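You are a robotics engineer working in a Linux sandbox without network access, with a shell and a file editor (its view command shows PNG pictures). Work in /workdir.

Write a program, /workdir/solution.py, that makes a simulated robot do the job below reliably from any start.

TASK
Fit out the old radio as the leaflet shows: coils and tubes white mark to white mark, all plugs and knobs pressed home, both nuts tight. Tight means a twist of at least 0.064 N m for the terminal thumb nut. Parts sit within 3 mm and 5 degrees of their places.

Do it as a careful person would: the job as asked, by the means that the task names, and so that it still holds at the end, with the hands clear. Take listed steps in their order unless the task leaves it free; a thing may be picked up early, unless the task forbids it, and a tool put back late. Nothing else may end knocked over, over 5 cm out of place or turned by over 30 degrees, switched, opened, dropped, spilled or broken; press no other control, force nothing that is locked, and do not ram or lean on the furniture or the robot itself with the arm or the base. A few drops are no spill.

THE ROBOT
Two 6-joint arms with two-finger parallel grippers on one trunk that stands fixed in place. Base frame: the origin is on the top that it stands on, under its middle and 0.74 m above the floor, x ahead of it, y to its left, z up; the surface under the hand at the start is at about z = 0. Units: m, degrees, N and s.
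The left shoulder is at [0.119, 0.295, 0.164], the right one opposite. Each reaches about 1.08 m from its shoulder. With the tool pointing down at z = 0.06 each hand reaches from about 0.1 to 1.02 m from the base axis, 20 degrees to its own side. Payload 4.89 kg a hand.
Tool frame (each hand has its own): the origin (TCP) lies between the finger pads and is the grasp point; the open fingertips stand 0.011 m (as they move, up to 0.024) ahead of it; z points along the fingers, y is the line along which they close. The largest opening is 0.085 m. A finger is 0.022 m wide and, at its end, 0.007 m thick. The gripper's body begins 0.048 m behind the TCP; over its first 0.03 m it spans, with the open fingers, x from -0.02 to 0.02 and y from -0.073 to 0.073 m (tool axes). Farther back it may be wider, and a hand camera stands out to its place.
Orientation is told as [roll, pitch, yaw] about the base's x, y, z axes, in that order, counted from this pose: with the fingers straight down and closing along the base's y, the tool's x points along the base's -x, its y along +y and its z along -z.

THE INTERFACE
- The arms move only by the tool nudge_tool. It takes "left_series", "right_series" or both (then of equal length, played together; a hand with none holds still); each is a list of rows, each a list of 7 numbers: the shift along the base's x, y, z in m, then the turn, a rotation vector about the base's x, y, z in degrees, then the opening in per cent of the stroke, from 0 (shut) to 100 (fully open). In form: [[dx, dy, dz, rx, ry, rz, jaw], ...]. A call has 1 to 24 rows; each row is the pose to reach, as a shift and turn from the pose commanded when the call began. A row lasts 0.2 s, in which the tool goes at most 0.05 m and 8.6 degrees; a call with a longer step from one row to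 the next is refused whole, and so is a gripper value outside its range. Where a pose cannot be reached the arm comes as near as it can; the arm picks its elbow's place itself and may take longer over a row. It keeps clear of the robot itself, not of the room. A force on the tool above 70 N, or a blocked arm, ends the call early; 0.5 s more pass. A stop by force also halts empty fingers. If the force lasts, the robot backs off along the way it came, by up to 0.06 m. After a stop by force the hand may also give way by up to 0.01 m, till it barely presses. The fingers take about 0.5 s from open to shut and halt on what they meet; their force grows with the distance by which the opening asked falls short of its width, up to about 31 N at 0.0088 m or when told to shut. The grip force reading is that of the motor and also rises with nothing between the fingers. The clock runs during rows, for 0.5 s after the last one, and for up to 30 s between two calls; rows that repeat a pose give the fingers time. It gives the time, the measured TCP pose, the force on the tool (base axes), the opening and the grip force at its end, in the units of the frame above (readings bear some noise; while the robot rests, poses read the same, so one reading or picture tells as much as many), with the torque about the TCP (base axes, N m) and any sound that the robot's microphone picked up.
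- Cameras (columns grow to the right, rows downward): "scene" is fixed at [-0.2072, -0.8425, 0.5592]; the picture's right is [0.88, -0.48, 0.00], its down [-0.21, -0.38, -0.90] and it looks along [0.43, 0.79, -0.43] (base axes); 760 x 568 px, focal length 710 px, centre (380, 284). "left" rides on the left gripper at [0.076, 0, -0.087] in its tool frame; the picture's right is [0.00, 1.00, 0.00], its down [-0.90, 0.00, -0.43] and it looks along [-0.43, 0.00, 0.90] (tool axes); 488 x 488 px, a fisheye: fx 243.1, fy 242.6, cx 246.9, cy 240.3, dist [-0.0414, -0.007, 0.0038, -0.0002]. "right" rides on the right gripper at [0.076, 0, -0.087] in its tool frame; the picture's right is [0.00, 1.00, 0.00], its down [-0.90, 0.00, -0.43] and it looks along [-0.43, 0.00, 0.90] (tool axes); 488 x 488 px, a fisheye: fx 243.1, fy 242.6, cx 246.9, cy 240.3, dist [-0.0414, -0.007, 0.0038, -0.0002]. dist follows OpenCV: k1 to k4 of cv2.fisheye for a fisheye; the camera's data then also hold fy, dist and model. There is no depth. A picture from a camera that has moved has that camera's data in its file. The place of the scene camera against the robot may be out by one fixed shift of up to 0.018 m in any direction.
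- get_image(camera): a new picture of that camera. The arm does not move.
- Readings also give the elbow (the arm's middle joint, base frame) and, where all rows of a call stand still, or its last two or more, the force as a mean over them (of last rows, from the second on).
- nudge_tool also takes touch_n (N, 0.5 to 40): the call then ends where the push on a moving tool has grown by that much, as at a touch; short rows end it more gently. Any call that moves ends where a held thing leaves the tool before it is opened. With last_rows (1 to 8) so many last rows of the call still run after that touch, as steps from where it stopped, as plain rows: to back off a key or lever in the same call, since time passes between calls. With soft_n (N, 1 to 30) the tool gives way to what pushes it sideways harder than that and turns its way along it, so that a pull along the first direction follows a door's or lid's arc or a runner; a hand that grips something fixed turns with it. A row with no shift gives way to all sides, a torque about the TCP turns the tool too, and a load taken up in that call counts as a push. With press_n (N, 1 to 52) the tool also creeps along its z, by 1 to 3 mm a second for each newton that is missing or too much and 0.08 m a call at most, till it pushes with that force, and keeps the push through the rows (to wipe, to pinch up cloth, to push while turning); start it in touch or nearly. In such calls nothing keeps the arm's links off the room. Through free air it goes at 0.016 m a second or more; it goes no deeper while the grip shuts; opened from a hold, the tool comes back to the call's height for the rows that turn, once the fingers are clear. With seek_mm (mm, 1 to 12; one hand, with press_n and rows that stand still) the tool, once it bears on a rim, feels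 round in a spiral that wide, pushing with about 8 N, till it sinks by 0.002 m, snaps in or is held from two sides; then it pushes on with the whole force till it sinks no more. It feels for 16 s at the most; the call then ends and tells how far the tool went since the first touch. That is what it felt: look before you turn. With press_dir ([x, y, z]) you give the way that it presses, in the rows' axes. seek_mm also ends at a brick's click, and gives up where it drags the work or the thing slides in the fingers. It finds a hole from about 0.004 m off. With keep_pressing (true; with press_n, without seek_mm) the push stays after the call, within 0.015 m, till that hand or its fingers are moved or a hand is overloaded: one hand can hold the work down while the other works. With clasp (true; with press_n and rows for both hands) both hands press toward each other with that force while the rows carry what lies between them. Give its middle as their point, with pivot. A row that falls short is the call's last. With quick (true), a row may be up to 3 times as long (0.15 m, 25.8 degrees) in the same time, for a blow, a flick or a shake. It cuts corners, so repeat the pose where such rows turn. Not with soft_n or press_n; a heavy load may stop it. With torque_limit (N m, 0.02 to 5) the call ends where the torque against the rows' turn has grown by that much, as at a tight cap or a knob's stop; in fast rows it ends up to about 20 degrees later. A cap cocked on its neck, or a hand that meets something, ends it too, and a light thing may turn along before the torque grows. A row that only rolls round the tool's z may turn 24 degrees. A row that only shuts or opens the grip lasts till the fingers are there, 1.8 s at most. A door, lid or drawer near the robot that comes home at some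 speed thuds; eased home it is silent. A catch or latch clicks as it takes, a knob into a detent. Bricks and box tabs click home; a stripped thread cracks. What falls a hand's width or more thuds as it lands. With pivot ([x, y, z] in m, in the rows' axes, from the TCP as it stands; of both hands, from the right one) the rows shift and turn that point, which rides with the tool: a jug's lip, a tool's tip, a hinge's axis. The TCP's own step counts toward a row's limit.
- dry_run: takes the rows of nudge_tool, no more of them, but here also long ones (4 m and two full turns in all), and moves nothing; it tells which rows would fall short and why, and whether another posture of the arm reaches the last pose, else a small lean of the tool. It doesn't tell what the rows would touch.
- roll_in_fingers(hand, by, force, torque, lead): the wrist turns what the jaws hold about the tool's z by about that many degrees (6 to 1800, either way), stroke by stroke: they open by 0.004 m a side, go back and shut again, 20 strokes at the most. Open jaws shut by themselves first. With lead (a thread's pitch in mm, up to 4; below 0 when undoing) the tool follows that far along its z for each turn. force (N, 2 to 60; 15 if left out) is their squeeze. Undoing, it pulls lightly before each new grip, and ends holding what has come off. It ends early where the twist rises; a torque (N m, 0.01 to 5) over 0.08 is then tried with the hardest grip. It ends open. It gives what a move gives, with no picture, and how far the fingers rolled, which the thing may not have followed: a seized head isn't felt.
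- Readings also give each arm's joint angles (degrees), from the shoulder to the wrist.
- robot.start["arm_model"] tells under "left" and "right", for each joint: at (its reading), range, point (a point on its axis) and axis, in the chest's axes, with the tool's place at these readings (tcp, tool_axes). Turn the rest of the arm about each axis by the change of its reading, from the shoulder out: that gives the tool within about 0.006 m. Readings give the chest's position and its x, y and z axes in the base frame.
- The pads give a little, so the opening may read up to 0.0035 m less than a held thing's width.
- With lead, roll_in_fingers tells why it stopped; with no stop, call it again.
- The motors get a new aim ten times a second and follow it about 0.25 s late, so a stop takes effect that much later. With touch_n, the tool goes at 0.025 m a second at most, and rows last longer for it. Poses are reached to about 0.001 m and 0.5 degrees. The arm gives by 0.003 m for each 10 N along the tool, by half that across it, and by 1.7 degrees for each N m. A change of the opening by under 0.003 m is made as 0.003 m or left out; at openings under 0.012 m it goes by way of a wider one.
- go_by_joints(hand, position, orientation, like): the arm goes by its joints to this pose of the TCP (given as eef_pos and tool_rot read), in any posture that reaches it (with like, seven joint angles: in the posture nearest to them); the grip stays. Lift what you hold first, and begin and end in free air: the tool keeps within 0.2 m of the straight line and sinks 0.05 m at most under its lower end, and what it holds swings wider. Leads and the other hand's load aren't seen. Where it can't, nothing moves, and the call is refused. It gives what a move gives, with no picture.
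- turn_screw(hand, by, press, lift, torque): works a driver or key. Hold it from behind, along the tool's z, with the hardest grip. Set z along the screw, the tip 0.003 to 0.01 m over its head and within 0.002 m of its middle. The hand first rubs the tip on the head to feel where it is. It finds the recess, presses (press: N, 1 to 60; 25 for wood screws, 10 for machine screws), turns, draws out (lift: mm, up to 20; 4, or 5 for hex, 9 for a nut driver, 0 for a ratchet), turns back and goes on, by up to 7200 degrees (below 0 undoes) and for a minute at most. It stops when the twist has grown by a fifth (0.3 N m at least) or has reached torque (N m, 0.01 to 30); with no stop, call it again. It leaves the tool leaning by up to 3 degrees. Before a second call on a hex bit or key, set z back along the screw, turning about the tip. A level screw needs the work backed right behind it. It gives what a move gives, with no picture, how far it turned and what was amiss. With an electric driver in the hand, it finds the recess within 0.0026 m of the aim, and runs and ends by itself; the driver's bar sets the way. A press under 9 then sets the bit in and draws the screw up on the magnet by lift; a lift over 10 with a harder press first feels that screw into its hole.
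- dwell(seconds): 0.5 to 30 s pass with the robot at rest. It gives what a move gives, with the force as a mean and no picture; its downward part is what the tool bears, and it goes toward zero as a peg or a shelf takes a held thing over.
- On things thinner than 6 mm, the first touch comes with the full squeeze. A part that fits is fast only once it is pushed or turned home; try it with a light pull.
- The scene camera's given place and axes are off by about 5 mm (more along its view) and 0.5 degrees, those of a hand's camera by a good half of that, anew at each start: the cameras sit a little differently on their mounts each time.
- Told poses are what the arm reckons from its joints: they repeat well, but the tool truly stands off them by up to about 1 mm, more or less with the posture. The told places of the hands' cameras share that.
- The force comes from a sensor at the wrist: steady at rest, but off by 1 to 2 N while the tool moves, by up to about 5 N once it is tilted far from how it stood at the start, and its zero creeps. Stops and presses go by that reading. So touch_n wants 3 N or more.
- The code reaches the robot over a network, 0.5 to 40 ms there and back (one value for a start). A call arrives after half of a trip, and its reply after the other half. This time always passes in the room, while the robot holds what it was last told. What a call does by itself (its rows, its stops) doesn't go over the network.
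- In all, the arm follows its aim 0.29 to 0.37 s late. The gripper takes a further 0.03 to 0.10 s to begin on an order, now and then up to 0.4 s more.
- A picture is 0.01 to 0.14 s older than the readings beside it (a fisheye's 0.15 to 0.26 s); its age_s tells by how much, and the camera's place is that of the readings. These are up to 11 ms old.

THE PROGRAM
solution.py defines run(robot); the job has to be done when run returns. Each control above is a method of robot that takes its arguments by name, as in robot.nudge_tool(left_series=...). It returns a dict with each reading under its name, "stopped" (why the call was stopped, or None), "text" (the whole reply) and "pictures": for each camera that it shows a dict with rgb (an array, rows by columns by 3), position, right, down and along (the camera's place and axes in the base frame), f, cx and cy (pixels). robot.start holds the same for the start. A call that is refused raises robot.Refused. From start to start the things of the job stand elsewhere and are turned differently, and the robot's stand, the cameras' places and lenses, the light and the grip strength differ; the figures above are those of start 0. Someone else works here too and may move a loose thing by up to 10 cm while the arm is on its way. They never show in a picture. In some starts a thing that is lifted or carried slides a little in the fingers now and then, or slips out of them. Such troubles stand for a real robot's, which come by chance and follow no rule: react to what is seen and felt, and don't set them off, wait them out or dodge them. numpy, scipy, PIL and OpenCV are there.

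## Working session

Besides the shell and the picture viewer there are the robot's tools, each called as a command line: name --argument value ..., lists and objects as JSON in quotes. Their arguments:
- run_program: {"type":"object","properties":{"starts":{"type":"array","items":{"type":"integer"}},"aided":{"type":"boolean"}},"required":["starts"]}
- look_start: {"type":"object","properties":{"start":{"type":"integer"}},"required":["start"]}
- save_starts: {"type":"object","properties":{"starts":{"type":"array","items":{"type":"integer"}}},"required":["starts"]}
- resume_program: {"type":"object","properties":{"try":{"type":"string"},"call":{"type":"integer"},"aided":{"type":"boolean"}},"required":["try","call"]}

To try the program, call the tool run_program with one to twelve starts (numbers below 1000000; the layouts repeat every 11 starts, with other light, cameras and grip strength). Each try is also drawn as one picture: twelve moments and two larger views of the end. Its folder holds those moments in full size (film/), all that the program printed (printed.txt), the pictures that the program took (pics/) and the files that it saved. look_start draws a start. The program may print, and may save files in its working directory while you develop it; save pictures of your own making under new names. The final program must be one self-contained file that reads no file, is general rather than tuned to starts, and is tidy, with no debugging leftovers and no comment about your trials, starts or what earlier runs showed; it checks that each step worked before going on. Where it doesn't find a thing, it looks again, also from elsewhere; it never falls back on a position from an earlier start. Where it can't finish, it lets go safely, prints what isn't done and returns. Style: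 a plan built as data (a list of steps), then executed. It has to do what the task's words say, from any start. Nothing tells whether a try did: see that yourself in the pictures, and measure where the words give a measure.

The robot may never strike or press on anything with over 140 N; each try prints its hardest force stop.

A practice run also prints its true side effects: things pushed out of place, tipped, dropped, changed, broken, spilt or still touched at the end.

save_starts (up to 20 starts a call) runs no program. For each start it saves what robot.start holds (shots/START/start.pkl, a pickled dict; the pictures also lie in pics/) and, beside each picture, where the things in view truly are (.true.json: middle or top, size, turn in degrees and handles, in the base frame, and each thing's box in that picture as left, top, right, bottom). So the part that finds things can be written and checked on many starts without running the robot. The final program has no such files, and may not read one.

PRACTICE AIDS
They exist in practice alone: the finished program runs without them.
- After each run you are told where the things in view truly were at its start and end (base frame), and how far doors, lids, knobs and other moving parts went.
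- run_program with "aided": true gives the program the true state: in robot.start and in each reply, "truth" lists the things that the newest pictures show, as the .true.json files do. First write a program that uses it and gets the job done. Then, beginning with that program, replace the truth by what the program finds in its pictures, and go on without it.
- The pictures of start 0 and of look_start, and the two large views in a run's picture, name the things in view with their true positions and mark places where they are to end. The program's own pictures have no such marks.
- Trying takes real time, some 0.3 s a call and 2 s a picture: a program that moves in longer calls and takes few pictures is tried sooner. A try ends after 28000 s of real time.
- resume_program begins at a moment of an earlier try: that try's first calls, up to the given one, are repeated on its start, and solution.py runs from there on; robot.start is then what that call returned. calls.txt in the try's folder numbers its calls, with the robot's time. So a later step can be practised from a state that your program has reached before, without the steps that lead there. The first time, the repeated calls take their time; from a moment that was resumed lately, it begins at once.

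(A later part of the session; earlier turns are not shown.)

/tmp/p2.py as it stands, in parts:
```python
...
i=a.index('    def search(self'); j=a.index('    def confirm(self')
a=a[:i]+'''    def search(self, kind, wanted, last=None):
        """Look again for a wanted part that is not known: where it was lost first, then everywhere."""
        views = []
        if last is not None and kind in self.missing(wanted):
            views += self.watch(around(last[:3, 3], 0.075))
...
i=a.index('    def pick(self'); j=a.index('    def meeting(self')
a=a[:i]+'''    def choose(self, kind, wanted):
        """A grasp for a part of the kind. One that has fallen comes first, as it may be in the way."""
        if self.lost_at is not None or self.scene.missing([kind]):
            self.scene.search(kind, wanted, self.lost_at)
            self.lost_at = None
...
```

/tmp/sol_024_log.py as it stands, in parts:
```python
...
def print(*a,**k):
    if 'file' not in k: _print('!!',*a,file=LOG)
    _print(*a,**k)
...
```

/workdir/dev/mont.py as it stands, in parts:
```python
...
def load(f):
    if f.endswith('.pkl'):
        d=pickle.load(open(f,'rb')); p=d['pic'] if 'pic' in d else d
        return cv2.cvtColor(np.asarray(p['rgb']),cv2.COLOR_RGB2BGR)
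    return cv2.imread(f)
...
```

```bash
cd /workdir; ls runs/027_start104/pics | grep png | tr '\n' ' '; echo; sed -n '70,150p' runs/027_start104/calls.txt | awk '{printf "%s:%s:%s  ",$1,$2,$4}'; python3 - <<'E'
import json,glob,os,numpy as np
for f in sorted(glob.glob('runs/027_start104/pics/*.json'))[18:50]:
    if '.true' in f: continue
    d=json.load(open(f)); print(os.path.basename(f), np.round(d['position'],3), np.round(d['along'],2))
E
```

```text
000_left.png 000_right.png 000_scene.png 002_left.png 004_right.png 008_left.png 013_left.png 018_right.png 025_left.png 030_right.png 034_right.png 039_right.png 046_right.png 051_right.png 055_right.png 058_right.png 066_left.png 069_left.png 073_left.png 078_left.png 094_left.png 097_right.png 109_left.png 112_left.png 115_left.png 119_left.png 122_left.png 125_left.png 128_left.png 132_left.png 141_right.png 164_left.png 167_left.png 171_left.png 174_left.png 177_left.png 180_left.png 186_left.png 189_left.png 192_left.png 195_left.png 198_left.png 202_left.png 207_left.png 210_left.png 214_left.png 217_left.png 220_left.png 223_left.png 229_left.png 232_left.png 235_left.png 238_left.png 241_left.png 244_left.png 250_left.png 253_left.png 256_left.png 259_left.png 263_left.png 266_left.png 271_left.png 274_left.png 277_left.png 281_left.png 284_left.png 287_left.png 292_left.png 295_left.png 299_left.png 302_left.png 305_left.png 308_left.png 313_left.png 317_left.png 320_left.png 323_left.png 326_left.png 329_left.png 334_left.png 338_left.png 341_left.png 344_left.png 347_left.png 350_left.png 355_left.png 358_left.png 362_left.png 365_left.png 368_left.png 371_left.png 
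70:87.8:nudge_tool  71:89.2:nudge_tool  72:90.9:nudge_tool  73:90.9:dry_run  74:96.4:nudge_tool  75:97.6:nudge_tool  76:97.7:dry_run  77:100.1:nudge_tool  78:101.0:nudge_tool  79:101.0:get_image  80:101.8:nudge_tool  81:101.8:get_image  82:102.9:nudge_tool  83:106.0:nudge_tool  84:107.4:nudge_tool  85:108.8:nudge_tool  86:110.1:nudge_tool  87:110.1:dry_run  88:111.4:nudge_tool  89:112.8:nudge_tool  90:113.6:nudge_tool  91:113.7:get_image  92:114.9:nudge_tool  93:115.8:nudge_tool  94:115.8:get_image  95:117.2:nudge_tool  96:118.1:nudge_tool  97:118.1:get_image  98:119.5:nudge_tool  99:120.4:nudge_tool  100:120.4:get_image  101:121.7:nudge_tool  102:122.5:nudge_tool  103:122.5:get_image  104:124.0:nudge_tool  105:124.8:nudge_tool  106:124.8:get_image  107:125.8:nudge_tool  108:126.6:nudge_tool  109:126.6:get_image  110:130.3:nudge_tool  111:131.1:nudge_tool  112:131.1:get_image  113:132.4:nudge_tool  114:132.7:dry_run  115:134.9:nudge_tool  116:134.9:dry_run  117:140.4:nudge_tool  118:142.8:nudge_tool  119:143.7:nudge_tool  120:143.7:get_image  121:144.8:nudge_tool  122:145.6:nudge_tool  123:146.5:nudge_tool  124:147.6:nudge_tool  125:150.6:nudge_tool  126:151.4:nudge_tool  127:168.0:nudge_tool  128:168.8:nudge_tool  129:171.8:nudge_tool  130:172.7:nudge_tool  131:174.5:nudge_tool  132:176.3:nudge_tool  133:176.4:dry_run  134:181.8:nudge_tool  135:182.7:nudge_tool  136:182.7:dry_run  137:185.2:nudge_tool  138:186.8:nudge_tool  139:187.6:nudge_tool  140:187.7:get_image  141:189.1:nudge_tool  142:189.9:nudge_tool  143:190.0:get_image  144:191.3:nudge_tool  145:192.2:nudge_tool  146:192.2:get_image  147:193.7:nudge_tool  148:194.5:nudge_tool  149:194.5:get_image  150:196.0:nudge_tool  073_left.json [ 0.263 -0.166  0.226] [-0.    0.43 -0.9 ]
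078_left.json [0.398 0.263 0.176] [-0.09  0.45 -0.89]
094_left.json [0.332 0.118 0.221] [-0.   -0.94 -0.33]
097_right.json [ 0.33  -0.217  0.309] [ 0.    0.94 -0.33]
109_left.json [0.33  0.146 0.251] [ 0.02 -0.94 -0.34]
112_left.json [0.33  0.146 0.251] [ 0.02 -0.94 -0.34]
115_left.json [0.33  0.146 0.251] [ 0.02 -0.94 -0.34]
119_left.json [0.33  0.146 0.251] [ 0.02 -0.94 -0.34]
122_left.json [0.33  0.146 0.251] [ 0.02 -0.94 -0.34]
125_left.json [0.33  0.146 0.251] [ 0.02 -0.94 -0.34]
128_left.json [0.33  0.146 0.251] [ 0.02 -0.94 -0.34]
132_left.json [0.33  0.146 0.251] [ 0.02 -0.94 -0.34]
141_right.json [0.297 0.125 0.236] [ 0.1  -0.42 -0.9 ]
164_left.json [0.332 0.146 0.249] [-0.   -0.94 -0.33]
167_left.json [0.332 0.146 0.249] [-0.   -0.94 -0.33]
171_left.json [0.332 0.146 0.249] [-0.   -0.94 -0.33]
174_left.json [0.332 0.146 0.249] [-0.   -0.94 -0.33]
177_left.json [0.332 0.146 0.249] [-0.   -0.94 -0.33]
180_left.json [0.332 0.146 0.249] [-0.   -0.94 -0.33]
186_left.json [0.329 0.144 0.25 ] [ 0.   -0.94 -0.33]
189_left.json [0.329 0.144 0.25 ] [ 0.   -0.94 -0.33]
192_left.json [0.329 0.144 0.25 ] [ 0.   -0.94 -0.33]
195_left.json [0.329 0.144 0.25 ] [ 0.   -0.94 -0.33]
198_left.json [0.329 0.144 0.25 ] [ 0.   -0.94 -0.33]
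202_left.json [0.329 0.144 0.25 ] [ 0.   -0.94 -0.33]
207_left.json [0.328 0.143 0.249] [ 0.01 -0.94 -0.33]
210_left.json [0.328 0.143 0.249] [ 0.01 -0.94 -0.33]
214_left.json [0.328 0.143 0.249] [ 0.01 -0.94 -0.33]
217_left.json [0.328 0.143 0.249] [ 0.01 -0.94 -0.33]
220_left.json [0.328 0.143 0.249] [ 0.01 -0.94 -0.33]
223_left.json [0.328 0.143 0.249] [ 0.01 -0.94 -0.33]
229_left.json [0.33  0.143 0.251] [ 0.   -0.94 -0.34]
```

```bash
cd /workdir; python3 - <<'E'
import cv2,numpy as np
def row(ns,crop=True):
    ims=[cv2.imread(f'runs/027_start104/pics/{n}.png') for n in ns]
    return np.hstack([cv2.resize(i[90:330,127:367] if crop else i,(320,320),interpolation=cv2.INTER_CUBIC) for i in ims])
L=lambda *a:[f'{n:03d}_left' for n in a]
cv2.imwrite('/tmp/m.png',np.vstack([row(['078_left','094_left','097_right','141_right','128_left','132_left'],False),row(L(109,112,115,119,122,125)),row(L(164,167,171,174,177,180)),row(L(186,189,192,195,198,202))]))
E
```

```text
(no output)
```

View /tmp/m.png

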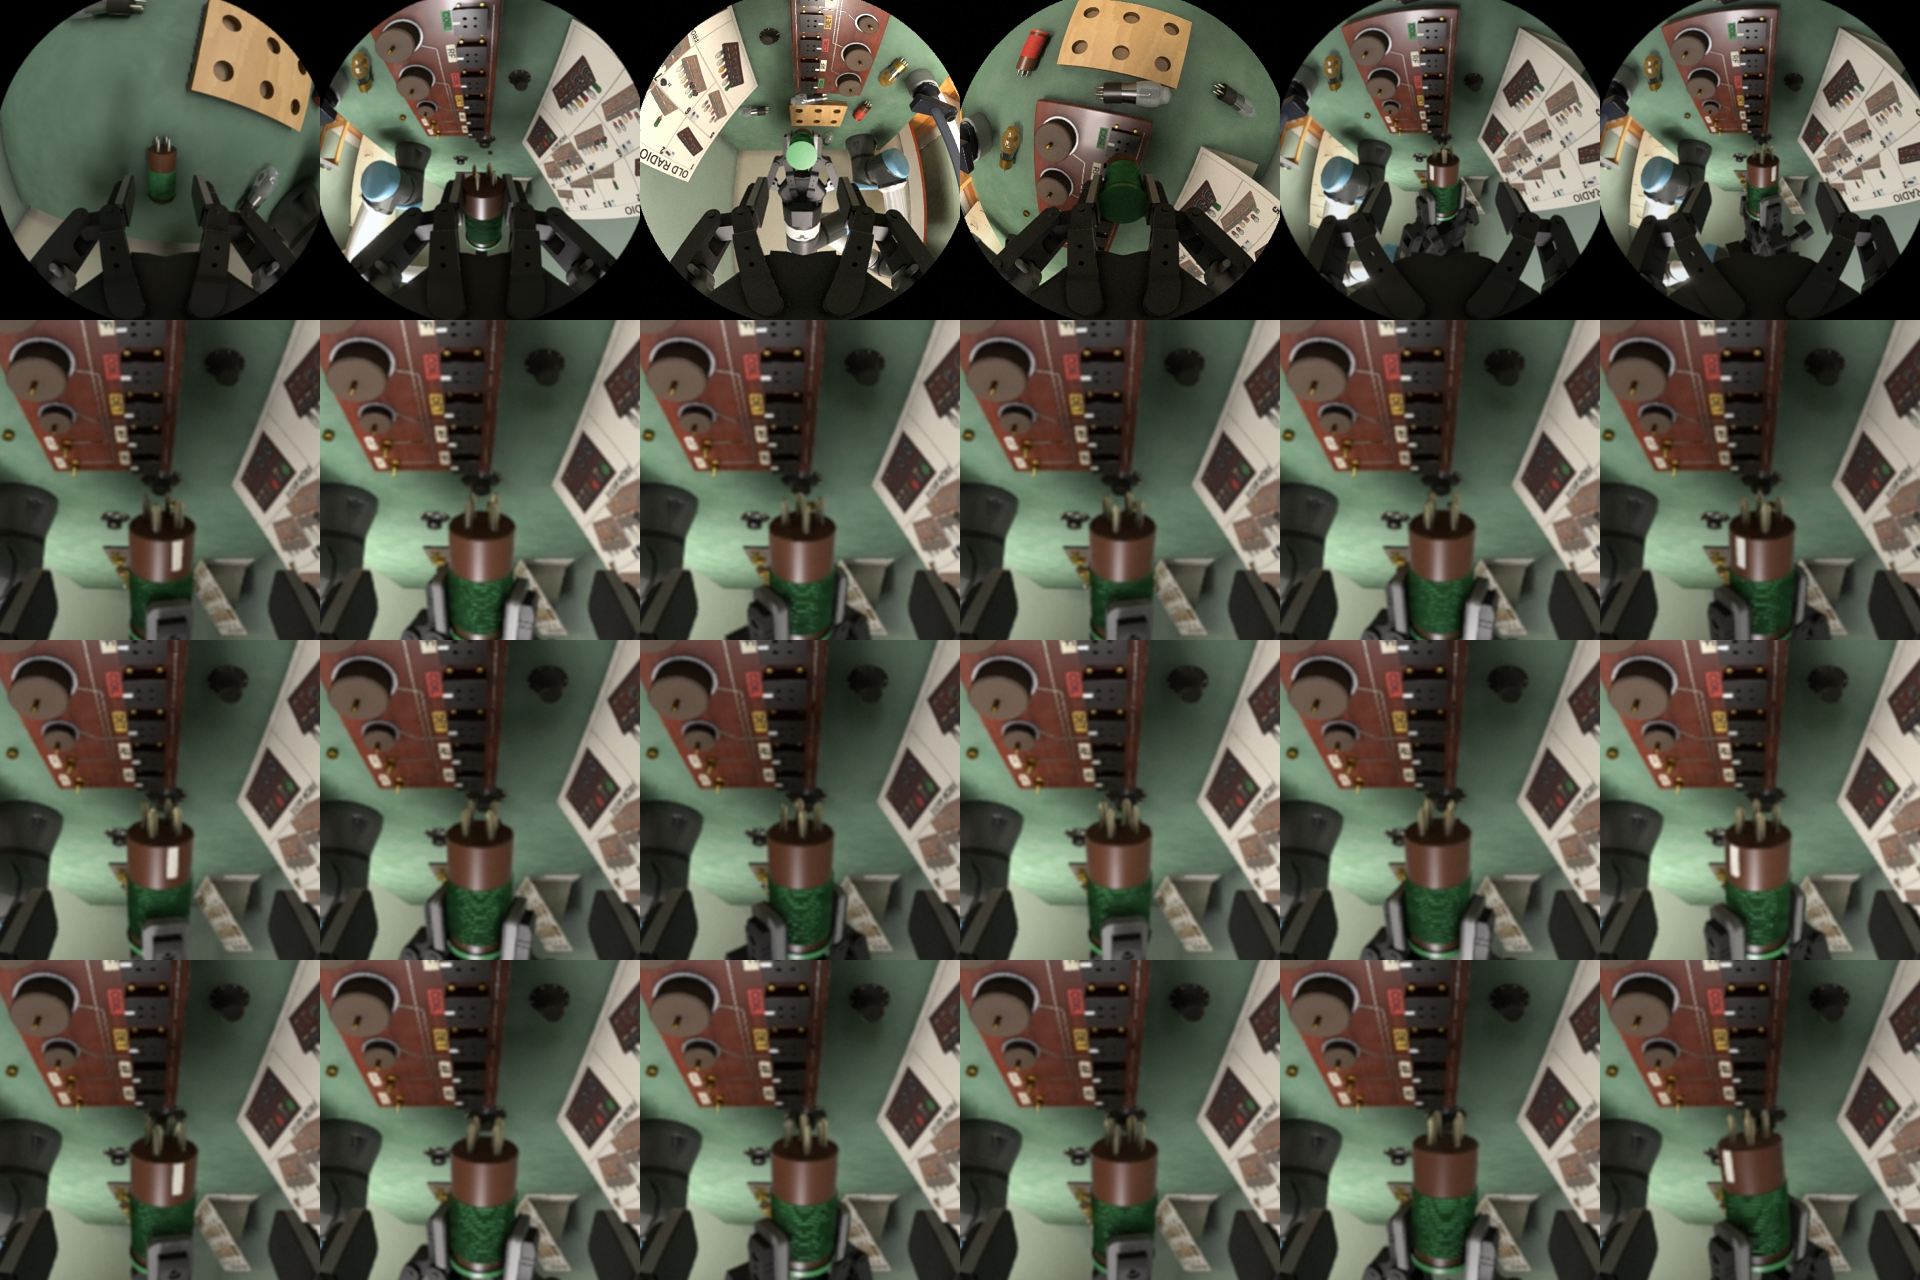

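```bash
cd /workdir; cat dev/e13.py; cat dev/resume.json; echo; cat dev/h_log.py; cat dev/x_util.py | head -70; sed -n '/^def round_shape/,/^DIAL/p' dev/c2_shapes.py; sed -n '/^def find_edges/,/^def fit/p' dev/c1_vision.py
```

```text
def run0(robot):
    import json
    C=json.load(open('/workdir/dev/resume.json'))
    robot.start={**pickle.load(open('/workdir/shots/0/start.pkl','rb')),**robot.start}
    job=Job(robot,PLAN[C['first']:]); b,sc,H=job.body,job.scene,job.handler
    D=pickle.load(open('/workdir/runs/'+C['view'],'rb'))
    sc.set_radio(D['radio']); sc.mounts.update(D['mounts']); sc.mats=D['mats']; sc.set_holder(D['holder'])
    lp=pose((*C['leaflet'],0)); sc.room.solids['leaflet']=moved(LEAFLET,lp); sc.room.back_wall=C['leaflet'][0]+0.21
    sc.leaflet_foot=[Solid(lp@pose((0.15,0,0)),np.array((0.15,0.22,0.01)))]
    K={k.name:k for k in (GREEN_COIL,RED_COIL,DETECTOR,AMPLIFIER,TUNING_DIAL,FILAMENT_KNOB,THUMB_NUT)}
    for n,p in D['loose']: sc.add(Part(K[n],p))
    for n,p in D['fitted']: sc.add(Part(K[n],p),sc.fitted)
    sc.surveyed=True
    if D['hold']:
        h,k,g,st=D['hold']; H.note(h,K[k],g,st); b.jaw[h]=0
    for step in PLAN[C['first']:C['last']+1]:
        print(job.carry_out(step))
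    job.clear_away()
{"view":"020_start64/v/0328.pkl","first":4,"last":4,"leaflet":[0.535,-0.03]}


import sys, os, traceback
LOG=open('log.txt','w',buffering=1); STATE={}
def log(*a): print(*a,file=LOG)
def chain(n=2):
    f=sys._getframe(n); out=[]
    while f and f.f_code.co_name!='carry_out' and len(out)<9:
        if f.f_code.co_name not in ('call','follow','advance','<listcomp>','run','run0','wrapped','slide','<module>'): out.append(f.f_code.co_name)
        f=f.f_back
    return '.'.join(out[::-1])
def r1(v,k=1): return np.round(np.array(v,float),k).tolist()
class Proxy:
    def __init__(s,robot): s.robot=robot; s.n=0; s.start=robot.start; s.Refused=robot.Refused; s.truth=robot.start.get('truth'); s.t0=time.time()
    def __getattr__(s,name):
        def wrapped(**kw):
            r=getattr(s.robot,name)(**kw); s.n+=1; c=chain(); job=STATE.get('job')
            if name=='dry_run':
                if 'every row' not in r['text']: log(s.n,c,'DRY',r['text'][:200])
                return r
            if name=='get_image':
                h=kw['camera']; b=job.body; pic=dict(r['pictures'][h]); pic['rgb']=cv2.imencode('.png',np.asarray(pic['rgb'],np.uint8))[1]
                hold=job.handler.hold; sc=job.scene
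                os.makedirs('v',exist_ok=True)
                pickle.dump({'pic':pic,'hand':h,'tool':{k:b.tool(k) for k in HANDS},'gap':{k:b.gap(k) for k in HANDS},'joints':{k:b.joints(k) for k in HANDS},'truth':r.get('truth'),'tag':c,'mounts':dict(sc.mounts),'mats':dict(sc.mats),'radio':sc.radio,'holder':sc.holder,
                  'hold':hold and (hold.hand,hold.kind.name,hold.grip,hold.stage),'loose':[(p.kind.name,p.place) for p in sc.loose],'fitted':[(p.kind.name,p.place) for p in sc.fitted]},open(f'v/{s.n:04d}.pkl','wb'))
                s.truth=r.get('truth'); log(s.n,c,'IMG',h); return r
            h=kw.get('hand') or ('left' if 'left_series' in kw else 'right')
            o={k:v for k,v in kw.items() if not k.endswith('series') and k!='hand'}
            ex={k:v for k,v in r.items() if k not in ('text','pictures','truth','stopped') and not k.startswith(('left_','right_','chest','time','stopped in')) and 'allow a turn' not in k and v is not None}
            notes=[l for l in r['text'].split('\n') if not l.startswith(('left_','right_','chest','time','stopped in','heard','truth')) and 'allow a turn' not in l]
            log(s.n,c,h[0],f"t={r['time_s']}",r1(np.array(r[h+'_eef_pos'])*1000),r[h+'_tool_rot'],'F',r[h+'_force'],'g',round(r[h+'_finger_gap']*1000,1),r[h+'_grip_force'],o or '',('STOP '+r['stopped'][:110]) if r['stopped'] else '',r.get('heard') or '',' | '.join(notes)[:500])
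            return r
        return wrapped
_fit=fit
def fit(shape,place,views,sigma,*a,**k):
    r=_fit(shape,place,views,sigma,*a,**k); c=chain()
    if 'find_parts' not in c and 'find_board' not in c and 'judge_fallen' not in c:
        d=inverse(place)@r[0]; log('   fit',c,f'sup {r[1]:.2f}','d',r1(d[:3,3]*1000),r1(turn_vector(d[:3,:3])),'cam',r1(r[2]*[1e3,1e3,1e3,1,1,1],2) if abs(r[2]).max()>1e-7 else '')
    return r
_carry=Job.carry_out
def carry_out(self,step):
    log('=====',step.name,'wall',round(time.time()-self.body.robot.t0)); return _carry(self,step)
Job.carry_out=carry_out
_init=Job.__init__
def init(self,robot,plan): _init(self,robot,plan); STATE['job']=self
Job.__init__=init
_print=print
def print(*a,**k):
    if 'file' not in k: _print('!!',*a,file=LOG)
    _print(*a,**k)
_approach=Handler.approach
def approach(self,g):
    log('   grasp',g.part.kind.name,g.hand,'direct' if g.direct else 'INDIRECT','at',r1(g.part.middle*1000),'tilt',round(angle_between(g.tool[:3,2],-Z)),'w',round(g.width*1000,1),'spare',g.spare); return _approach(self,g)
Handler.approach=approach
_judge=judge_fallen
def judge_fallen(kind,place,evidence,solids):
    m,p=_judge(kind,place,evidence,solids); c=chain()
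    if m>0.6 or 'examine' in c: log('   judge',c[-30:],kind.name,f'{m:.2f}',r1(kind.middle(p)*1000),'tilt',round(angle_between(p[:3,2],Z)),'truth',[(r1(np.array(t['centre'])*1000),t['tilt']) for t in STATE['job'].body.robot.truth or [] if norm(np.array(t['centre'])-kind.middle(p))<0.02 and t['name'][-4:]==kind.name[-4:]][:1])
    return m,p
_note=Handler.note
def note(self,hand,kind,grip,stage):
    log('   hold',hand,kind.name,stage,r1(grip[:3,3]*1000),'axis',r1(grip[:3,2],3),'x',round(heading(grip[:3,0]),1)); _note(self,hand,kind,grip,stage)
Handler.note=note
for _n in ('push','set_on'):
    def _w(f):
        def wrapped(self,step,hand,tool): log('   home tool',r1(tool[:3,3]*1000)); return f(self,step,hand,tool)
        return wrapped
    setattr(Job,_n,_w(getattr(Job,_n)))
run0=run
def run(robot):
    p=Proxy(robot)
    try: run0(p)
    except Exception: log(traceback.format_exc()); raise
    _print('wall',round(time.time()-p.t0),'sim',STATE['job'].body.state['time_s'],'calls',p.n)

import pickle, time
def truth_room(robot):
    room=Room(); things={}
    for t in robot.start['truth']:
        things.setdefault(t['name'],[])
        if not any(u['centre']==t['centre'] for u in things[t['name']]): things[t['name']].append(t)
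    for n,ts in things.items():
        for i,t in enumerate(ts):
            c=np.array(t['centre']); R=turn(Z*t['yaw']); s=np.array(t['size'])
            if n=='leaflet':
                T=pose((c[0],c[1],0),R)@pose((0,-0.0965,0),turn(X*60))
                room.solids[n]=[Solid(T@pose((0,0.153,-0.04)),(0.21,0.153,0.04))]
            elif t['tilt']>45:
                room.solids[f'{n}{i}']=[Solid(pose(c,R@turn(X*90)),s/2,True)]
            else: room.solids[f'{n}{i}']=[Solid(pose(c,R),s/2)]
    return room,things
def snap(b,h,name,**extra):
    b.rest(h,1)
    r=b.robot.get_image(camera=h)
    pickle.dump({'pic':r['pictures'][h],'hand':h,'tool':{k:b.tool(k) for k in HANDS},'gap':{k:b.gap(k) for k in HANDS},'truth':r.get('truth'),**extra},open(f'{name}.pkl','wb'))
    return r
def viewing(target,dist,az,tilt,roll=0):
    """tool pose whose camera looks at target; az: where the camera stands, tilt from vertical"""
    back=turn(Z*az)@turn(Y*tilt)@Z
    cam=frame(np.asarray(target)+back*dist,-back,turn(Z*az)@-Y)
    cam=spun(cam,roll)@pose(axes=turn(X*-10))
    return cam@inverse(CAMERA_MOUNT)
def show(b,h,tag=''):
    s=b.state; d,a=apart(b.aim[h],b.tool(h))
    print(tag,h,'t',s['time_s'],'pos',s[h+'_eef_pos'],'rot',s[h+'_tool_rot'],'F',s[h+'_force'],'T',s[h+'_wrist_torque'],'gap',s[h+'_finger_gap'],s[h+'_grip_force'],'err',((b.tool(h)-b.aim[h])[:3,3]*1000).round(1),round(a,2),(s['stopped'] or '')[:50],flush=True)
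def look(b,h,mounts,name=None,**extra):
    r=b.robot.get_image(camera=h); pic=r['pictures'][h]
    tools={k:b.tool(k) for k in HANDS}
    if name: pickle.dump({'pic':pic,'hand':h,'tool':tools,'gap':{k:b.gap(k) for k in HANDS},'joints':{k:b.joints(k) for k in HANDS},'truth':r.get('truth'),**extra},open(f'{name}.pkl','wb'))
    balls=np.vstack([np.concatenate(b.arms[k].balls(b.joints(k),b.gap(k)),1)[0] for k in HANDS])
    v=View(pic,h,tools,balls,mounts); v.truth=r.get('truth'); return v
def extra(b):
    print('   ',{k:v for k,v in b.state.items() if k not in ('text','pictures','truth') and not k.startswith(('left_','right_','chest','time')) and 'allow a turn' not in k and v is not None},flush=True)
class Resumed:
    def __init__(s,robot):
        s.robot=robot; s.Refused=robot.Refused
        s.start={**pickle.load(open('/workdir/shots/0/start.pkl','rb')),**robot.start}
    def __getattr__(s,n): return getattr(s.robot,n)
def mm(b,h,tag,ref=(0,0,0)):
    s=b.state; print(tag,np.round((np.array(s[h+'_eef_pos']))*1000-ref,1),s[h+'_tool_rot'],'F',s[h+'_force'],'T',s[h+'_wrist_torque'],'g',round(s[h+'_finger_gap']*1000,1),s.get('heard') or '',(s['stopped'] or '')[27:90],flush=True)
def round_shape(outline, rings):
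    body = Turned(outline)
    return Shape([body], edge_rows([body.ring(*ring) for ring in rings]))


def bored(shape, radius):
    """The shape with a dark hole through it."""
    body = shape.bodies[0]
    holes = [edge_rows([body.ring(body.heights[end] / MM, radius, 10)], side) for end, side in ((0, 1), (-1, -1))]
    return Shape(shape.bodies, shape.marks, *holes)


def keyed(shape):
    """A coil or tube with its white mark, which faces +x; z runs up from its foot."""
    out = shape.bodies[0].radii[0] / MM + 0.3
    corners = np.array([(out, y, z) for y, z in ((2.5, 1), (2.5, 16.4), (-2.5, 16.4), (-2.5, 1))]) * MM
    mark = [stretch(a, b, count) for a, b, count in zip(corners, corners[1:], (8, 2, 8))]
    return Shape(shape.bodies, shape.marks, edge_rows(mark, 1))


RADIO = radio_shape()
HOLDER = Shape([block(0, 0, 86, 60, 20)], edge_rows(patch(0, 0, 20, 86, 60, 16, 12)))
LEAFLET = [Solid(pose(axes=turn(Y * 30)) @ pose((0.04, 0, 0.153)), np.array((0.044, 0.216, 0.156)))]
COIL = round_shape([(0, 15.8), (22.5, 15.8), (22.5, 16.5), (57.5, 16.5), (57.5, 15.8), (62.3, 15.8),
                    (62.3, 18), (65.7, 18)], [(0,), (22.5, 16.5), (57.5, 16.5), (62.3, 18), (65.7,)])
TUBE = round_shape([(0, 15), (24, 15), (24, 12.4), (34, 14.4), (43.2, 16), (52, 17.3), (60, 18.4), (66, 18.3),
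                    (72, 16.2), (78, 11.8), (84, 11.3), (89, 7), (91, 0)], [(0,), (24, 15), (43.2,)])
DIAL = round_shape([(0, 35), (1.6, 35), (10, 17.3), (23, 17.3), (25, 15.3)], [(1.6, 35, 60), (25, 15.3, 30)])
def find_edges(view, local, directions, contrast, reach):
    """Search across each expected edge: its normal, how far off the edge lies (pixels), its weight."""
    pixels = view.pixels(local)
    along = unit(view.pixels(local + 1e-4 * directions) - pixels)
    normal = np.stack([-along[:, 1], along[:, 0]], -1)
    steps = np.arange(-reach - 1.5, reach + 1.51, 0.5)
    across = pixels[:, None] + steps[:, None] * normal[:, None]
    profile = np.mean([view.sample(view.tone, across + k * along[:, None]) for k in (-0.8, 0, 0.8)], 0)
    change, steps = profile[:, :-3] - profile[:, 3:], steps[:-3] + 0.75
    strength = np.where(contrast[:, None] == 0, norm(change),
                        np.maximum(change.sum(-1) * contrast[:, None], 0) / 1.7)
    middle = strength[:, 1:-1]
    peaks = (middle >= strength[:, :-2]) & (middle > strength[:, 2:])
    merit = peaks * np.minimum(middle, 2.5) * np.exp(-0.6 * (steps[1:-1] / reach) ** 2)
    best, rows = merit.argmax(1) + 1, np.arange(len(pixels))
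    before, peak, after = (strength[rows, best + k] for k in (-1, 0, 1))
    offset = steps[best] + 0.25 * (before - after) / np.minimum(before - 2 * peak + after, -1e-6)
    return normal, offset, np.clip((peak - 0.35) / 0.9, 0, 1) * (merit.max(1) > 0)


def nudged(place, change):
    return place @ pose(change[:3], turn(change[3:6]))


def fit(shape, place, views, sigma, reaches=(5, 3, 2, 1.5), carrier=None, camera_sigma=None):
```

```bash
cd /workdir; ls; ls dev; md5sum solution.py; cat mk.sh; cat dev/d3_hands.py
```

```text
__pycache__
dev
mk.sh
pics
runs
shots
solution.py
start0
CAL.pkl
G6.pkl
Pradio.pkl
SC.pkl
a_core.py
b_motion.py
ba.py
base0.py
c1_vision.py
c2_shapes.py
c3_kinds.py
c4_chart.py
c5_fallen.py
camlib.py
d1_grips.py
d2_scene.py
d3_hands.py
d4_job.py
drops.py
dv.py
e1.py
e10.py
e11.py
e12.py
e13.py
e2.py
e3.py
e4.py
e5.py
e6.py
e7.py
e8.py
e9.py
ed.py
fake.py
h_log.py
in_det.pkl
in_red.pkl
k6.py
lg.sh
mont.py
o1.txt
o2.txt
old
old_d3.txt
old_d4.txt
p1.py
p2.py
p3.py
p4.py
p5.py
p_loc.py
p_mat.py
p_miss.py
p_reh.py
pushes.py
refine.py
resume.json
s10.py
s11.py
s12.py
s13.py
s14.py
s15.py
s16.py
s2.py
s3.py
s4.py
s5.py
s6.py
s7.py
s8.py
s9.py
stray.py
sv.py
t1.py
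t10.py
t11.py
t12.py
t13.py
t14.py
t15.py
t16.py
t17.py
t18.py
t19.py
t2.py
t20.py
t21.py
t22.py
t3.py
t4.py
t5.py
t6.py
t7.py
t8.py
t9.py
t_blk.py
t_conf.py
t_cov.py
t_dbg.py
t_dry.py
t_dry2.py
t_grasp.py
t_job.py
t_lay.py
t_mast.py
t_plug.py
t_plug2.py
t_post.py
t_radio.py
t_small.py
x_truth.py
x_util.py
a89a07195a276276fd39a909c84352be  solution.py
#!/bin/bash
# usage: mk.sh [experiment.py]
cd /workdir
python3 - "$@" <<'PY'
import glob,os,sys
fs=sorted(glob.glob('dev/[a-d]_*.py')+glob.glob('dev/[a-d][0-9]_*.py'),key=lambda f:os.path.basename(f).replace('_','0'))
if len(sys.argv)>1: fs+=['dev/x_util.py']+['dev/'+a for a in sys.argv[1:]]
open('solution.py','w').write(''.join(open(f).read() for f in fs))
PY
python3 -m py_compile solution.py && wc -l solution.py


# ---------------------------------------------------------------------------------------------
# Picking up, handing over and inspecting
# ---------------------------------------------------------------------------------------------

MEETINGS = list(itertools.product((0.2, 0.25), (0.33, 0.29, 0.37), (0, -0.06, 0.06), (45, 32, 58)))
LOOK_ROUND = (-150, -90, -30, 30, 90, 150)  # wrist angles at which a plug is shown to the other hand
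SWINGS = (0, 12, -12, 25, -25)  # how a plug that is held by its top may have turned in the fingers
PLUG_LANDINGS, KNOB_LANDINGS = (88, 105, 120, 140), (0, 20, 40, 95, 180)  # tilts for laying a part down
SHOVE = 0.035
PINCH = 0.012  # how far ahead of the TCP the pads bear


@dataclass
class Hold:
    """A part in a hand: its pose in the tool frame, and the name of the method that is to deal with it next."""
    hand: str
    kind: Kind
    grip: np.ndarray
    stage: str


def centred(grip):
    """Where a part ends up when the jaws close on it; its x axis then faces a hand that is beside it."""
    beside = abs(grip[2, 2]) < 0.75
    return frame(grip[:3, 3] * (1, 0, 1), grip[:3, 2] * (1, 0, 1), -Z if beside else X)


def swung(grip, vector):
    """The pose of a held plug after it has turned about the spot where the fingers pinch it."""
    pinch = pose(apply(grip, Z * ((PINCH * Z - grip[:3, 3]) @ grip[:3, 2])))
    return pinch @ pose(axes=turn(vector)) @ inverse(pinch) @ grip


def viewpoint(kind, place):
    """From where the free hand looks at a plug's pins and base."""
    return backed(place @ side_grip(kind.base * MM), 0.04)


def find_mark(kind, grip, views, carrier):
    """The angle about a plug's axis at which its white mark is, or None.

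    Glare runs along the whole base, the mark only along its lower part.
    """
    angles = np.arange(0, 360, 2)
    out = np.stack([np.cos(np.radians(angles)), np.sin(np.radians(angles)), 0 * angles], -1)
    points = out[:, None] * kind.base / 2 * MM + np.array([5, 8, 11, 14, 18.5, 20, 21.5])[:, None] * Z * MM
    score = np.zeros(len(angles))
    for view in views:
        relative = inverse(view.place(carrier)) @ grip
        facing = (out * unit((inverse(relative)[:3, 3] - points[:, 2]) * (1, 1, 0))).sum(-1)
        white = view.sample(view.tone, view.pixels(apply(relative, points))).min(-1)
        contrast = np.clip(white[:, :4].min(1) - white[:, 4:].mean(1), 0, None)
        score += contrast * np.clip(3 * facing - 0.8, 0, 1)
    score = ndimage.uniform_filter1d(score, 11, mode="wrap")
    best = angles[score.argmax()]
    return float(best) if score.max() > 1 + 1.5 * score[abs(wrap(angles - best)) > 40].max() else None


class Handler:
    """Brings a part from the bench into a grip from above in which its pose is known."""

    def __init__(self, body, scene):
        self.body, self.scene = body, scene
        self.hold, self.lost_at = None, None
        self.suitable, self.failed = HANDS, []

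    def note(self, hand, kind, grip, stage):
        self.hold = Hold(hand, kind, grip, stage)
        self.body.load = {hand: kind.balls(grip), other(hand): None}

    def shut(self, hand, width):
        """Close the jaws on something of about that width; if there is nothing, open them again."""
        before = self.body.jaw[hand]
        self.body.grip(hand, 0)
        found = abs(self.body.gap(hand) - width) < 0.0055
        if not found:
            self.body.grip(hand, before)
        return found

    def give_up(self):
        """From now on the part no longer counts as held."""
        self.body.load[self.hold.hand], self.hold = None, None

    def let_go(self, spare=0.01):
        hand = self.hold.hand
        self.give_up()
        self.body.grip(hand, self.body.gap(hand) + spare)

    def lose(self, part):
        """From now on it is not known where the part is."""
        self.lost_at = part.place
        self.scene.forget(part)

    def notice_loss(self):
        if self.hold and (self.body.gap(self.hold.hand) < 0.008 or self.body.squeeze(self.hold.hand) < 5):
            print(f"The {self.hold.kind.name} has slipped out of the {self.hold.hand} hand.")
            self.lost_at = self.body.tool(self.hold.hand) @ self.hold.grip
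            self.let_go(0.02)

    def refit(self, views, sigma, grip=None):
        """The held part's pose in the tool frame as the views show it, and the support for that."""
        hold = self.hold
        start = hold.grip if grip is None else grip
        return fit(hold.kind.shape, start, views, sigma, (9, 6, 4, 3, 2, 1.5), hold.hand)[:2]

    def locate(self, views):
        """The same for a plug that is held from the side, where it can swing between the fingers."""
        hold, sigma, starts = self.hold, [0.005, 0.001, 0.005, 1, 8, 0], []
        first, tool = self.refit(views, sigma), views[0].tools[hold.hand]
        if first[1] > 0.45:
            return first
        evidence = [Evidence(view, self.scene.mats[view.hand], hold.kind) for view in views]
        shifts = np.mgrid[-9:10:3, :1, -9:10:3].reshape(3, -1).T * MM @ tool[:3, :3].T
        for angle in range(-120, 121, 6):
            place = tool @ swung(hold.grip, Y * angle)
            score = sum(seen.edges(place, shifts) + seen.colour(place, shifts) for seen in evidence) - 10 * norm(shifts)
            starts.append((score.max(), inverse(tool) @ shifted(place, shifts[score.argmax()])))
        starts.sort(key=lambda entry: -entry[0])
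        best = max((self.refit(views, sigma, grip) for _, grip in starts[:6]), key=lambda entry: entry[1])
        return best if best[1] > max(0.45, first[1] + 0.12) else first

    def approach(self, grasp):
        """Hover over a part and look at it closely; returns the corrected grasp pose."""
        body, part, hand, tool = self.body, grasp.part, grasp.hand, grasp.tool
        body.jaw[hand] = grasp.width + grasp.spare
        for _ in range(3):
            body.travel(hand, backed(tool, HOVER), [tool])
            before = part.place
            if not self.scene.confirm(part, self.scene.look(hand)):
                self.lose(part)
                raise Trouble("it is no longer where it was seen")
            tool = part.place @ inverse(before) @ tool
            if body.leeway(hand, [backed(tool, HOVER), tool], body.jaw[hand], [part]) < -0.004:
                raise Trouble("there is no room for the fingers")
            if norm(part.middle - part.kind.middle(before)) < 0.003:
                return tool
        raise Trouble("its place is not clear")

    def choose(self, kind, wanted):
        """A grasp for a part of the kind. One that has fallen comes first, as it may be in the way."""
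        if self.lost_at is not None or self.scene.missing([kind]):
            self.scene.search(kind, wanted, self.lost_at)
            self.lost_at = None
        parts = [part for part in self.scene.loose if part.kind is kind]
        for some in ([part for part in parts if part.fallen], parts):
            grasp = best_grasp(self.body, some, self.suitable, self.failed)
            if grasp is not None:
                self.failed.append(grasp)
                return grasp
        if parts:
            self.shove(max(parts, key=lambda part: part.fallen))
        raise Trouble("the fingers cannot get round it" if parts else "it was not found")

    def shove(self, part):
        """Push a part toward free space with the shut fingertips."""
        body, skin, balls, options = self.body, apply(part.place, part.kind.skin), part.kind.balls(part.place), []
        for angle, depth, yaw, hand in itertools.product(range(0, 360, 30), (0.018, 0.007), (90, -90), HANDS):
            way, level = turn(Z * angle) @ X, max(skin[:, 2].max() - depth, 0.003)
            behind = ((part.middle - skin[skin[:, 2] > level - 0.006]) @ way).max() + 0.01
            start = pointing_down((*(part.middle - behind * way)[:2], level + finger_reach(0)), angle + yaw)
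            poses = [backed(start, HOVER), start, shifted(start, SHOVE * way)]
            space = body.room.gap(balls + np.outer((0.5, 1), (*SHOVE * way, 0))[:, None], [part])
            if body.leeway(hand, poses, 0, [part]) > 0.001:
                options.append((space.sum() + depth / 10 - norm(poses[2][:2, 3] - (0.3, 0)) / 10, hand, poses))
        if options:
            _, hand, poses = max(options, key=lambda option: option[0])
            body.jaw[hand] = 0
            body.travel(hand, poses[0], poses[1:])
            if body.feel(hand, poses[1]) < 0.002:
                body.feel(hand, poses[2], 10, 0.015)
            body.glide(hand, backed(body.aim[hand], HOVER))
        self.lose(part)

    def pick(self, kind, wanted):
        body, grasp = self.body, self.choose(kind, wanted)
        hand, part, tool = grasp.hand, grasp.part, self.approach(grasp)
        body.settle(hand, backed(tool, 0.045))
        if body.feel(hand, tool) < 0.0025 and self.shut(hand, grasp.width):
            self.scene.forget(part)
            stage = "lay_down" if not grasp.direct else "hand_over" if kind.base else "fit"
            self.note(hand, kind, centred(inverse(body.tool(hand)) @ part.place), stage)
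            if part.fallen and body.held_down(hand, 15):
                self.let_go(grasp.spare)
        if self.hold is None:
            self.failed += [replace(grasp, hand=each, tool=spun(tool, flip)) for each in HANDS for flip in (0, 180)]
            self.lose(part)
            body.glide(hand, backed(tool, HOVER))
            raise Trouble("the fingers did not get it")
        lifted = max(backed(tool, HOVER), shifted(tool, HOVER * Z),
                     key=lambda end: min(body.leeway(hand, [blend(tool, end, 0.15), end]), 0.003))
        body.glide(hand, lifted, 0.08)

    def landings(self, tilt):
        """The ways to bring the held part down on a free spot at a tilt, best first: its pose and the tool's."""
        body, kind, grip = self.body, self.hold.kind, self.hold.grip
        fingers, here = hand_balls(body.gap(self.hold.hand)), body.tool(self.hold.hand)
        spots = [(x, y, body.room.gap(np.array([[[x, y, 0.02, 0.055]]]))[0])
                 for x, y in itertools.product(np.arange(0.2, 0.48, 0.03), np.arange(-0.51, 0.5, 0.03))]
        options = []
        for angle, spin in itertools.product(range(0, 360, 45), (0, 180)):
            place = kind.resting(np.zeros(2), angle) if tilt == kind.tilt else kind.tipped(np.zeros(2), angle, tilt)
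            tool = spun(place, spin) @ inverse(grip)
            lift = max(0.001 - lowest(fingers, tool), 0)
            if lift < 0.007 and angle_between(tool[:3, 2], -Z) < 66:
                swing = apart(here, tool)[1]
                options += [(norm(here[:2, 3] - (x, y)) + swing / 1000 - 15 * space, shifted(place, (x, y, 0)),
                             shifted(tool, (x, y, lift))) for x, y, space in spots if space > -0.01]
        return [option[1:] for option in sorted(options, key=lambda option: option[0])]

    def lay_down(self):
        """Lay the held part on the mat, as nearly the right way up as the hand can.

        A plug comes in aslant, in case it hangs.
        """
        body, hand, kind = self.body, self.hold.hand, self.hold.kind
        tilts, regrip = (PLUG_LANDINGS, side_grip(kind.base * MM)) if kind.base else (KNOB_LANDINGS, top_grip(kind))
        for tilt, place, tool in ((tilt, *landing) for tilt in tilts for landing in self.landings(tilt)):
            coming = 0.09 * (Z + place[:3, 2] * (1, 1, 0)) if kind.base else HOVER * Z
            way = [shifted(tool, coming), shifted(tool, 0.022 * Z), tool]
            again = kind.resting(kind.middle(place), heading(place[:3, 2])) @ regrip
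            if (body.leeway(hand, way) > 0.009 and body.leeway(hand, [tool, shifted(tool, HOVER * Z)], STROKE) > 0.009
                    and max(body.leeway(h, [backed(again, HOVER), again], 0.055) for h in self.suitable) > 0.009):
                break
        else:
            raise Trouble("there is no free spot to lay it down")
        body.travel(hand, way[0], way[1:])
        if not body.slide(hand, way[1], 0.025, touch_n=18):
            body.feel(hand, shifted(tool, -0.002 * Z), 12 if kind.base else 5, 0.015)
        self.let_go(0.016)
        if tilt == kind.tilt and apart(body.tool(hand), tool)[0] < 0.02:
            self.scene.add(Part(kind, place))
        else:
            self.lost_at = place
        body.glide(hand, shifted(body.aim[hand], HOVER * Z))

    def meeting(self, kind, top_hand, base_grip=None):
        """A pose for a plug between the hands: one comes from its top, the other from its +x side."""
        body, base_hand = self.body, other(top_hand)
        for height, x, y, rise in MEETINGS:
            axis = turn(X * rise) @ Y * (1, 1 if top_hand == "left" else -1, 1)
            place = frame((x, y, height), axis, Z)
            top, looking = place @ top_grip(kind), viewpoint(kind, place)
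            giving = looking if base_grip is None else place @ inverse(base_grip)
            ways = [(top_hand, [backed(top, 0.09), top]), (base_hand, [giving, backed(giving, 0.04)]),
                    (base_hand, [looking, backed(looking, 0.05)])]
            if all(body.leeway(hand, poses, STROKE) > 0.006 for hand, poses in ways):
                return place
        raise Trouble("the hands find no place to meet")

    def hand_over(self):
        """The other hand takes the plug by its top."""
        body, scene, hold = self.body, self.scene, self.hold
        giver, taker, kind = hold.hand, other(hold.hand), hold.kind
        place = self.meeting(kind, taker, hold.grip)
        body.travel(giver, place @ inverse(hold.grip))
        body.jaw[taker] = kind.width * MM + 0.022
        body.travel(taker, backed(place @ top_grip(kind), 0.09), alone=False)
        grip, support = self.locate([scene.look(giver), scene.look(taker)])
        self.note(giver, kind, grip if support > 0.45 else hold.grip, "lay_down")
        if support < 0.25 or apart(grip, hold.grip)[1] > 30:
            raise Trouble("it does not lie in the fingers as it should")
        place = body.tool(giver) @ grip
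        tool = place @ top_grip(kind)
        body.glide(taker, backed(tool, 0.06))
        if body.feel(taker, tool, 7) > 0.004 or not self.shut(taker, kind.width * MM):
            body.glide(taker, backed(tool, 0.09))
            raise Trouble("the other hand missed it")
        self.note(taker, kind, centred(inverse(body.tool(taker)) @ place), "inspect")
        body.grip(giver, 0.058)
        body.glide(giver, backed(body.aim[giver], 0.04))

    def present(self):
        """Hold the plug in front of the free hand's camera."""
        body, hand, kind = self.body, self.hold.hand, self.hold.kind
        place = frame(*(body.tool(hand) @ self.hold.grip)[:3, [3, 2]].T, Z)
        if place[2, 2] > 0.9 or body.leeway(other(hand), [viewpoint(kind, place)], STROKE) < 0:
            place = self.meeting(kind, hand)
            body.travel(hand, place @ top_grip(kind))
        body.jaw[other(hand)] = STROKE
        body.travel(other(hand), viewpoint(kind, place), alone=False)

    def show(self, wrists):
        """The free hand's views of the plug at some angles of the wrist that holds it."""
        views = []
        for wrist in wrists:
            self.body.face(self.hold.hand, wrist)
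            views.append(self.scene.look(other(self.hold.hand)))
        return views

    def inspect(self):
        """Turn the plug before the free hand's camera to find its pose and its white mark.

        If it slides meanwhile, only the last two views count.
        """
        body, hold = self.body, self.hold
        hand, kind, fits = hold.hand, hold.kind, []

        def fitted(shape, start, views):
            sigma, slack = [0.003] * 3 + [4, 4, 5], [0.0015] * 3 + [0.1] * 3
            return fit(shape, start, views, sigma, (8, 5, 3, 2, 1.5, 1.5), hand, slack)[:2]

        self.present()
        views = self.show(LOOK_ROUND)
        for angle in SWINGS:
            fits.append(fitted(kind.shape, swung(hold.grip, Y * angle), views))
            if fits[-1][1] > 0.5:
                break
        grip = max(fits, key=lambda entry: entry[1])[0]
        angle = find_mark(kind, grip, views, hand)
        if angle is None:
            raise Trouble("its white mark was not found")
        grip = spun(grip, angle)
        eye = heading((inverse(grip) @ views[-1].place(hand))[:3, 3])
        views += self.show(sorted((wrap(body.wrist_after(hand, aside - eye)) for aside in (-38, 38)), reverse=True))
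        body.glide(other(hand), backed(body.aim[other(hand)], 0.05))
        whole, latest = (fitted(keyed(kind.shape), grip, some) for some in (views, views[-2:]))
        grip, support = latest if norm(kind.tip(latest[0]) - kind.tip(whole[0])) > 0.0013 else whole
        if support < 0.3:
            raise Trouble("its pose in the fingers is not clear")
        self.note(hand, kind, grip, "fit")

    def hand_back(self):
        """The free hand takes the plug by its base again, turned so that the next grip will differ."""
        body, hold = self.body, self.hold
        giver, taker, kind = hold.hand, other(hold.hand), hold.kind
        self.present()
        facing = heading(body.tool(giver)[:3, :3].T @ body.tool(taker)[:3, 2])
        body.face(giver, body.wrist_after(giver, facing + 60))
        place = frame(*(body.tool(giver) @ hold.grip)[:3, [3, 2]].T, Z)
        tool = place @ side_grip(kind.base * MM)
        body.grip(taker, 0.055)
        if body.feel(taker, tool, 7) > 0.004 or not self.shut(taker, kind.base * MM):
            body.glide(taker, backed(tool, 0.06))
            raise Trouble("the other hand missed it")
        self.note(taker, kind, centred(inverse(body.tool(taker)) @ place), "hand_over")
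        body.grip(giver, 0.058)
        body.glide(giver, backed(body.aim[giver], 0.09))
```

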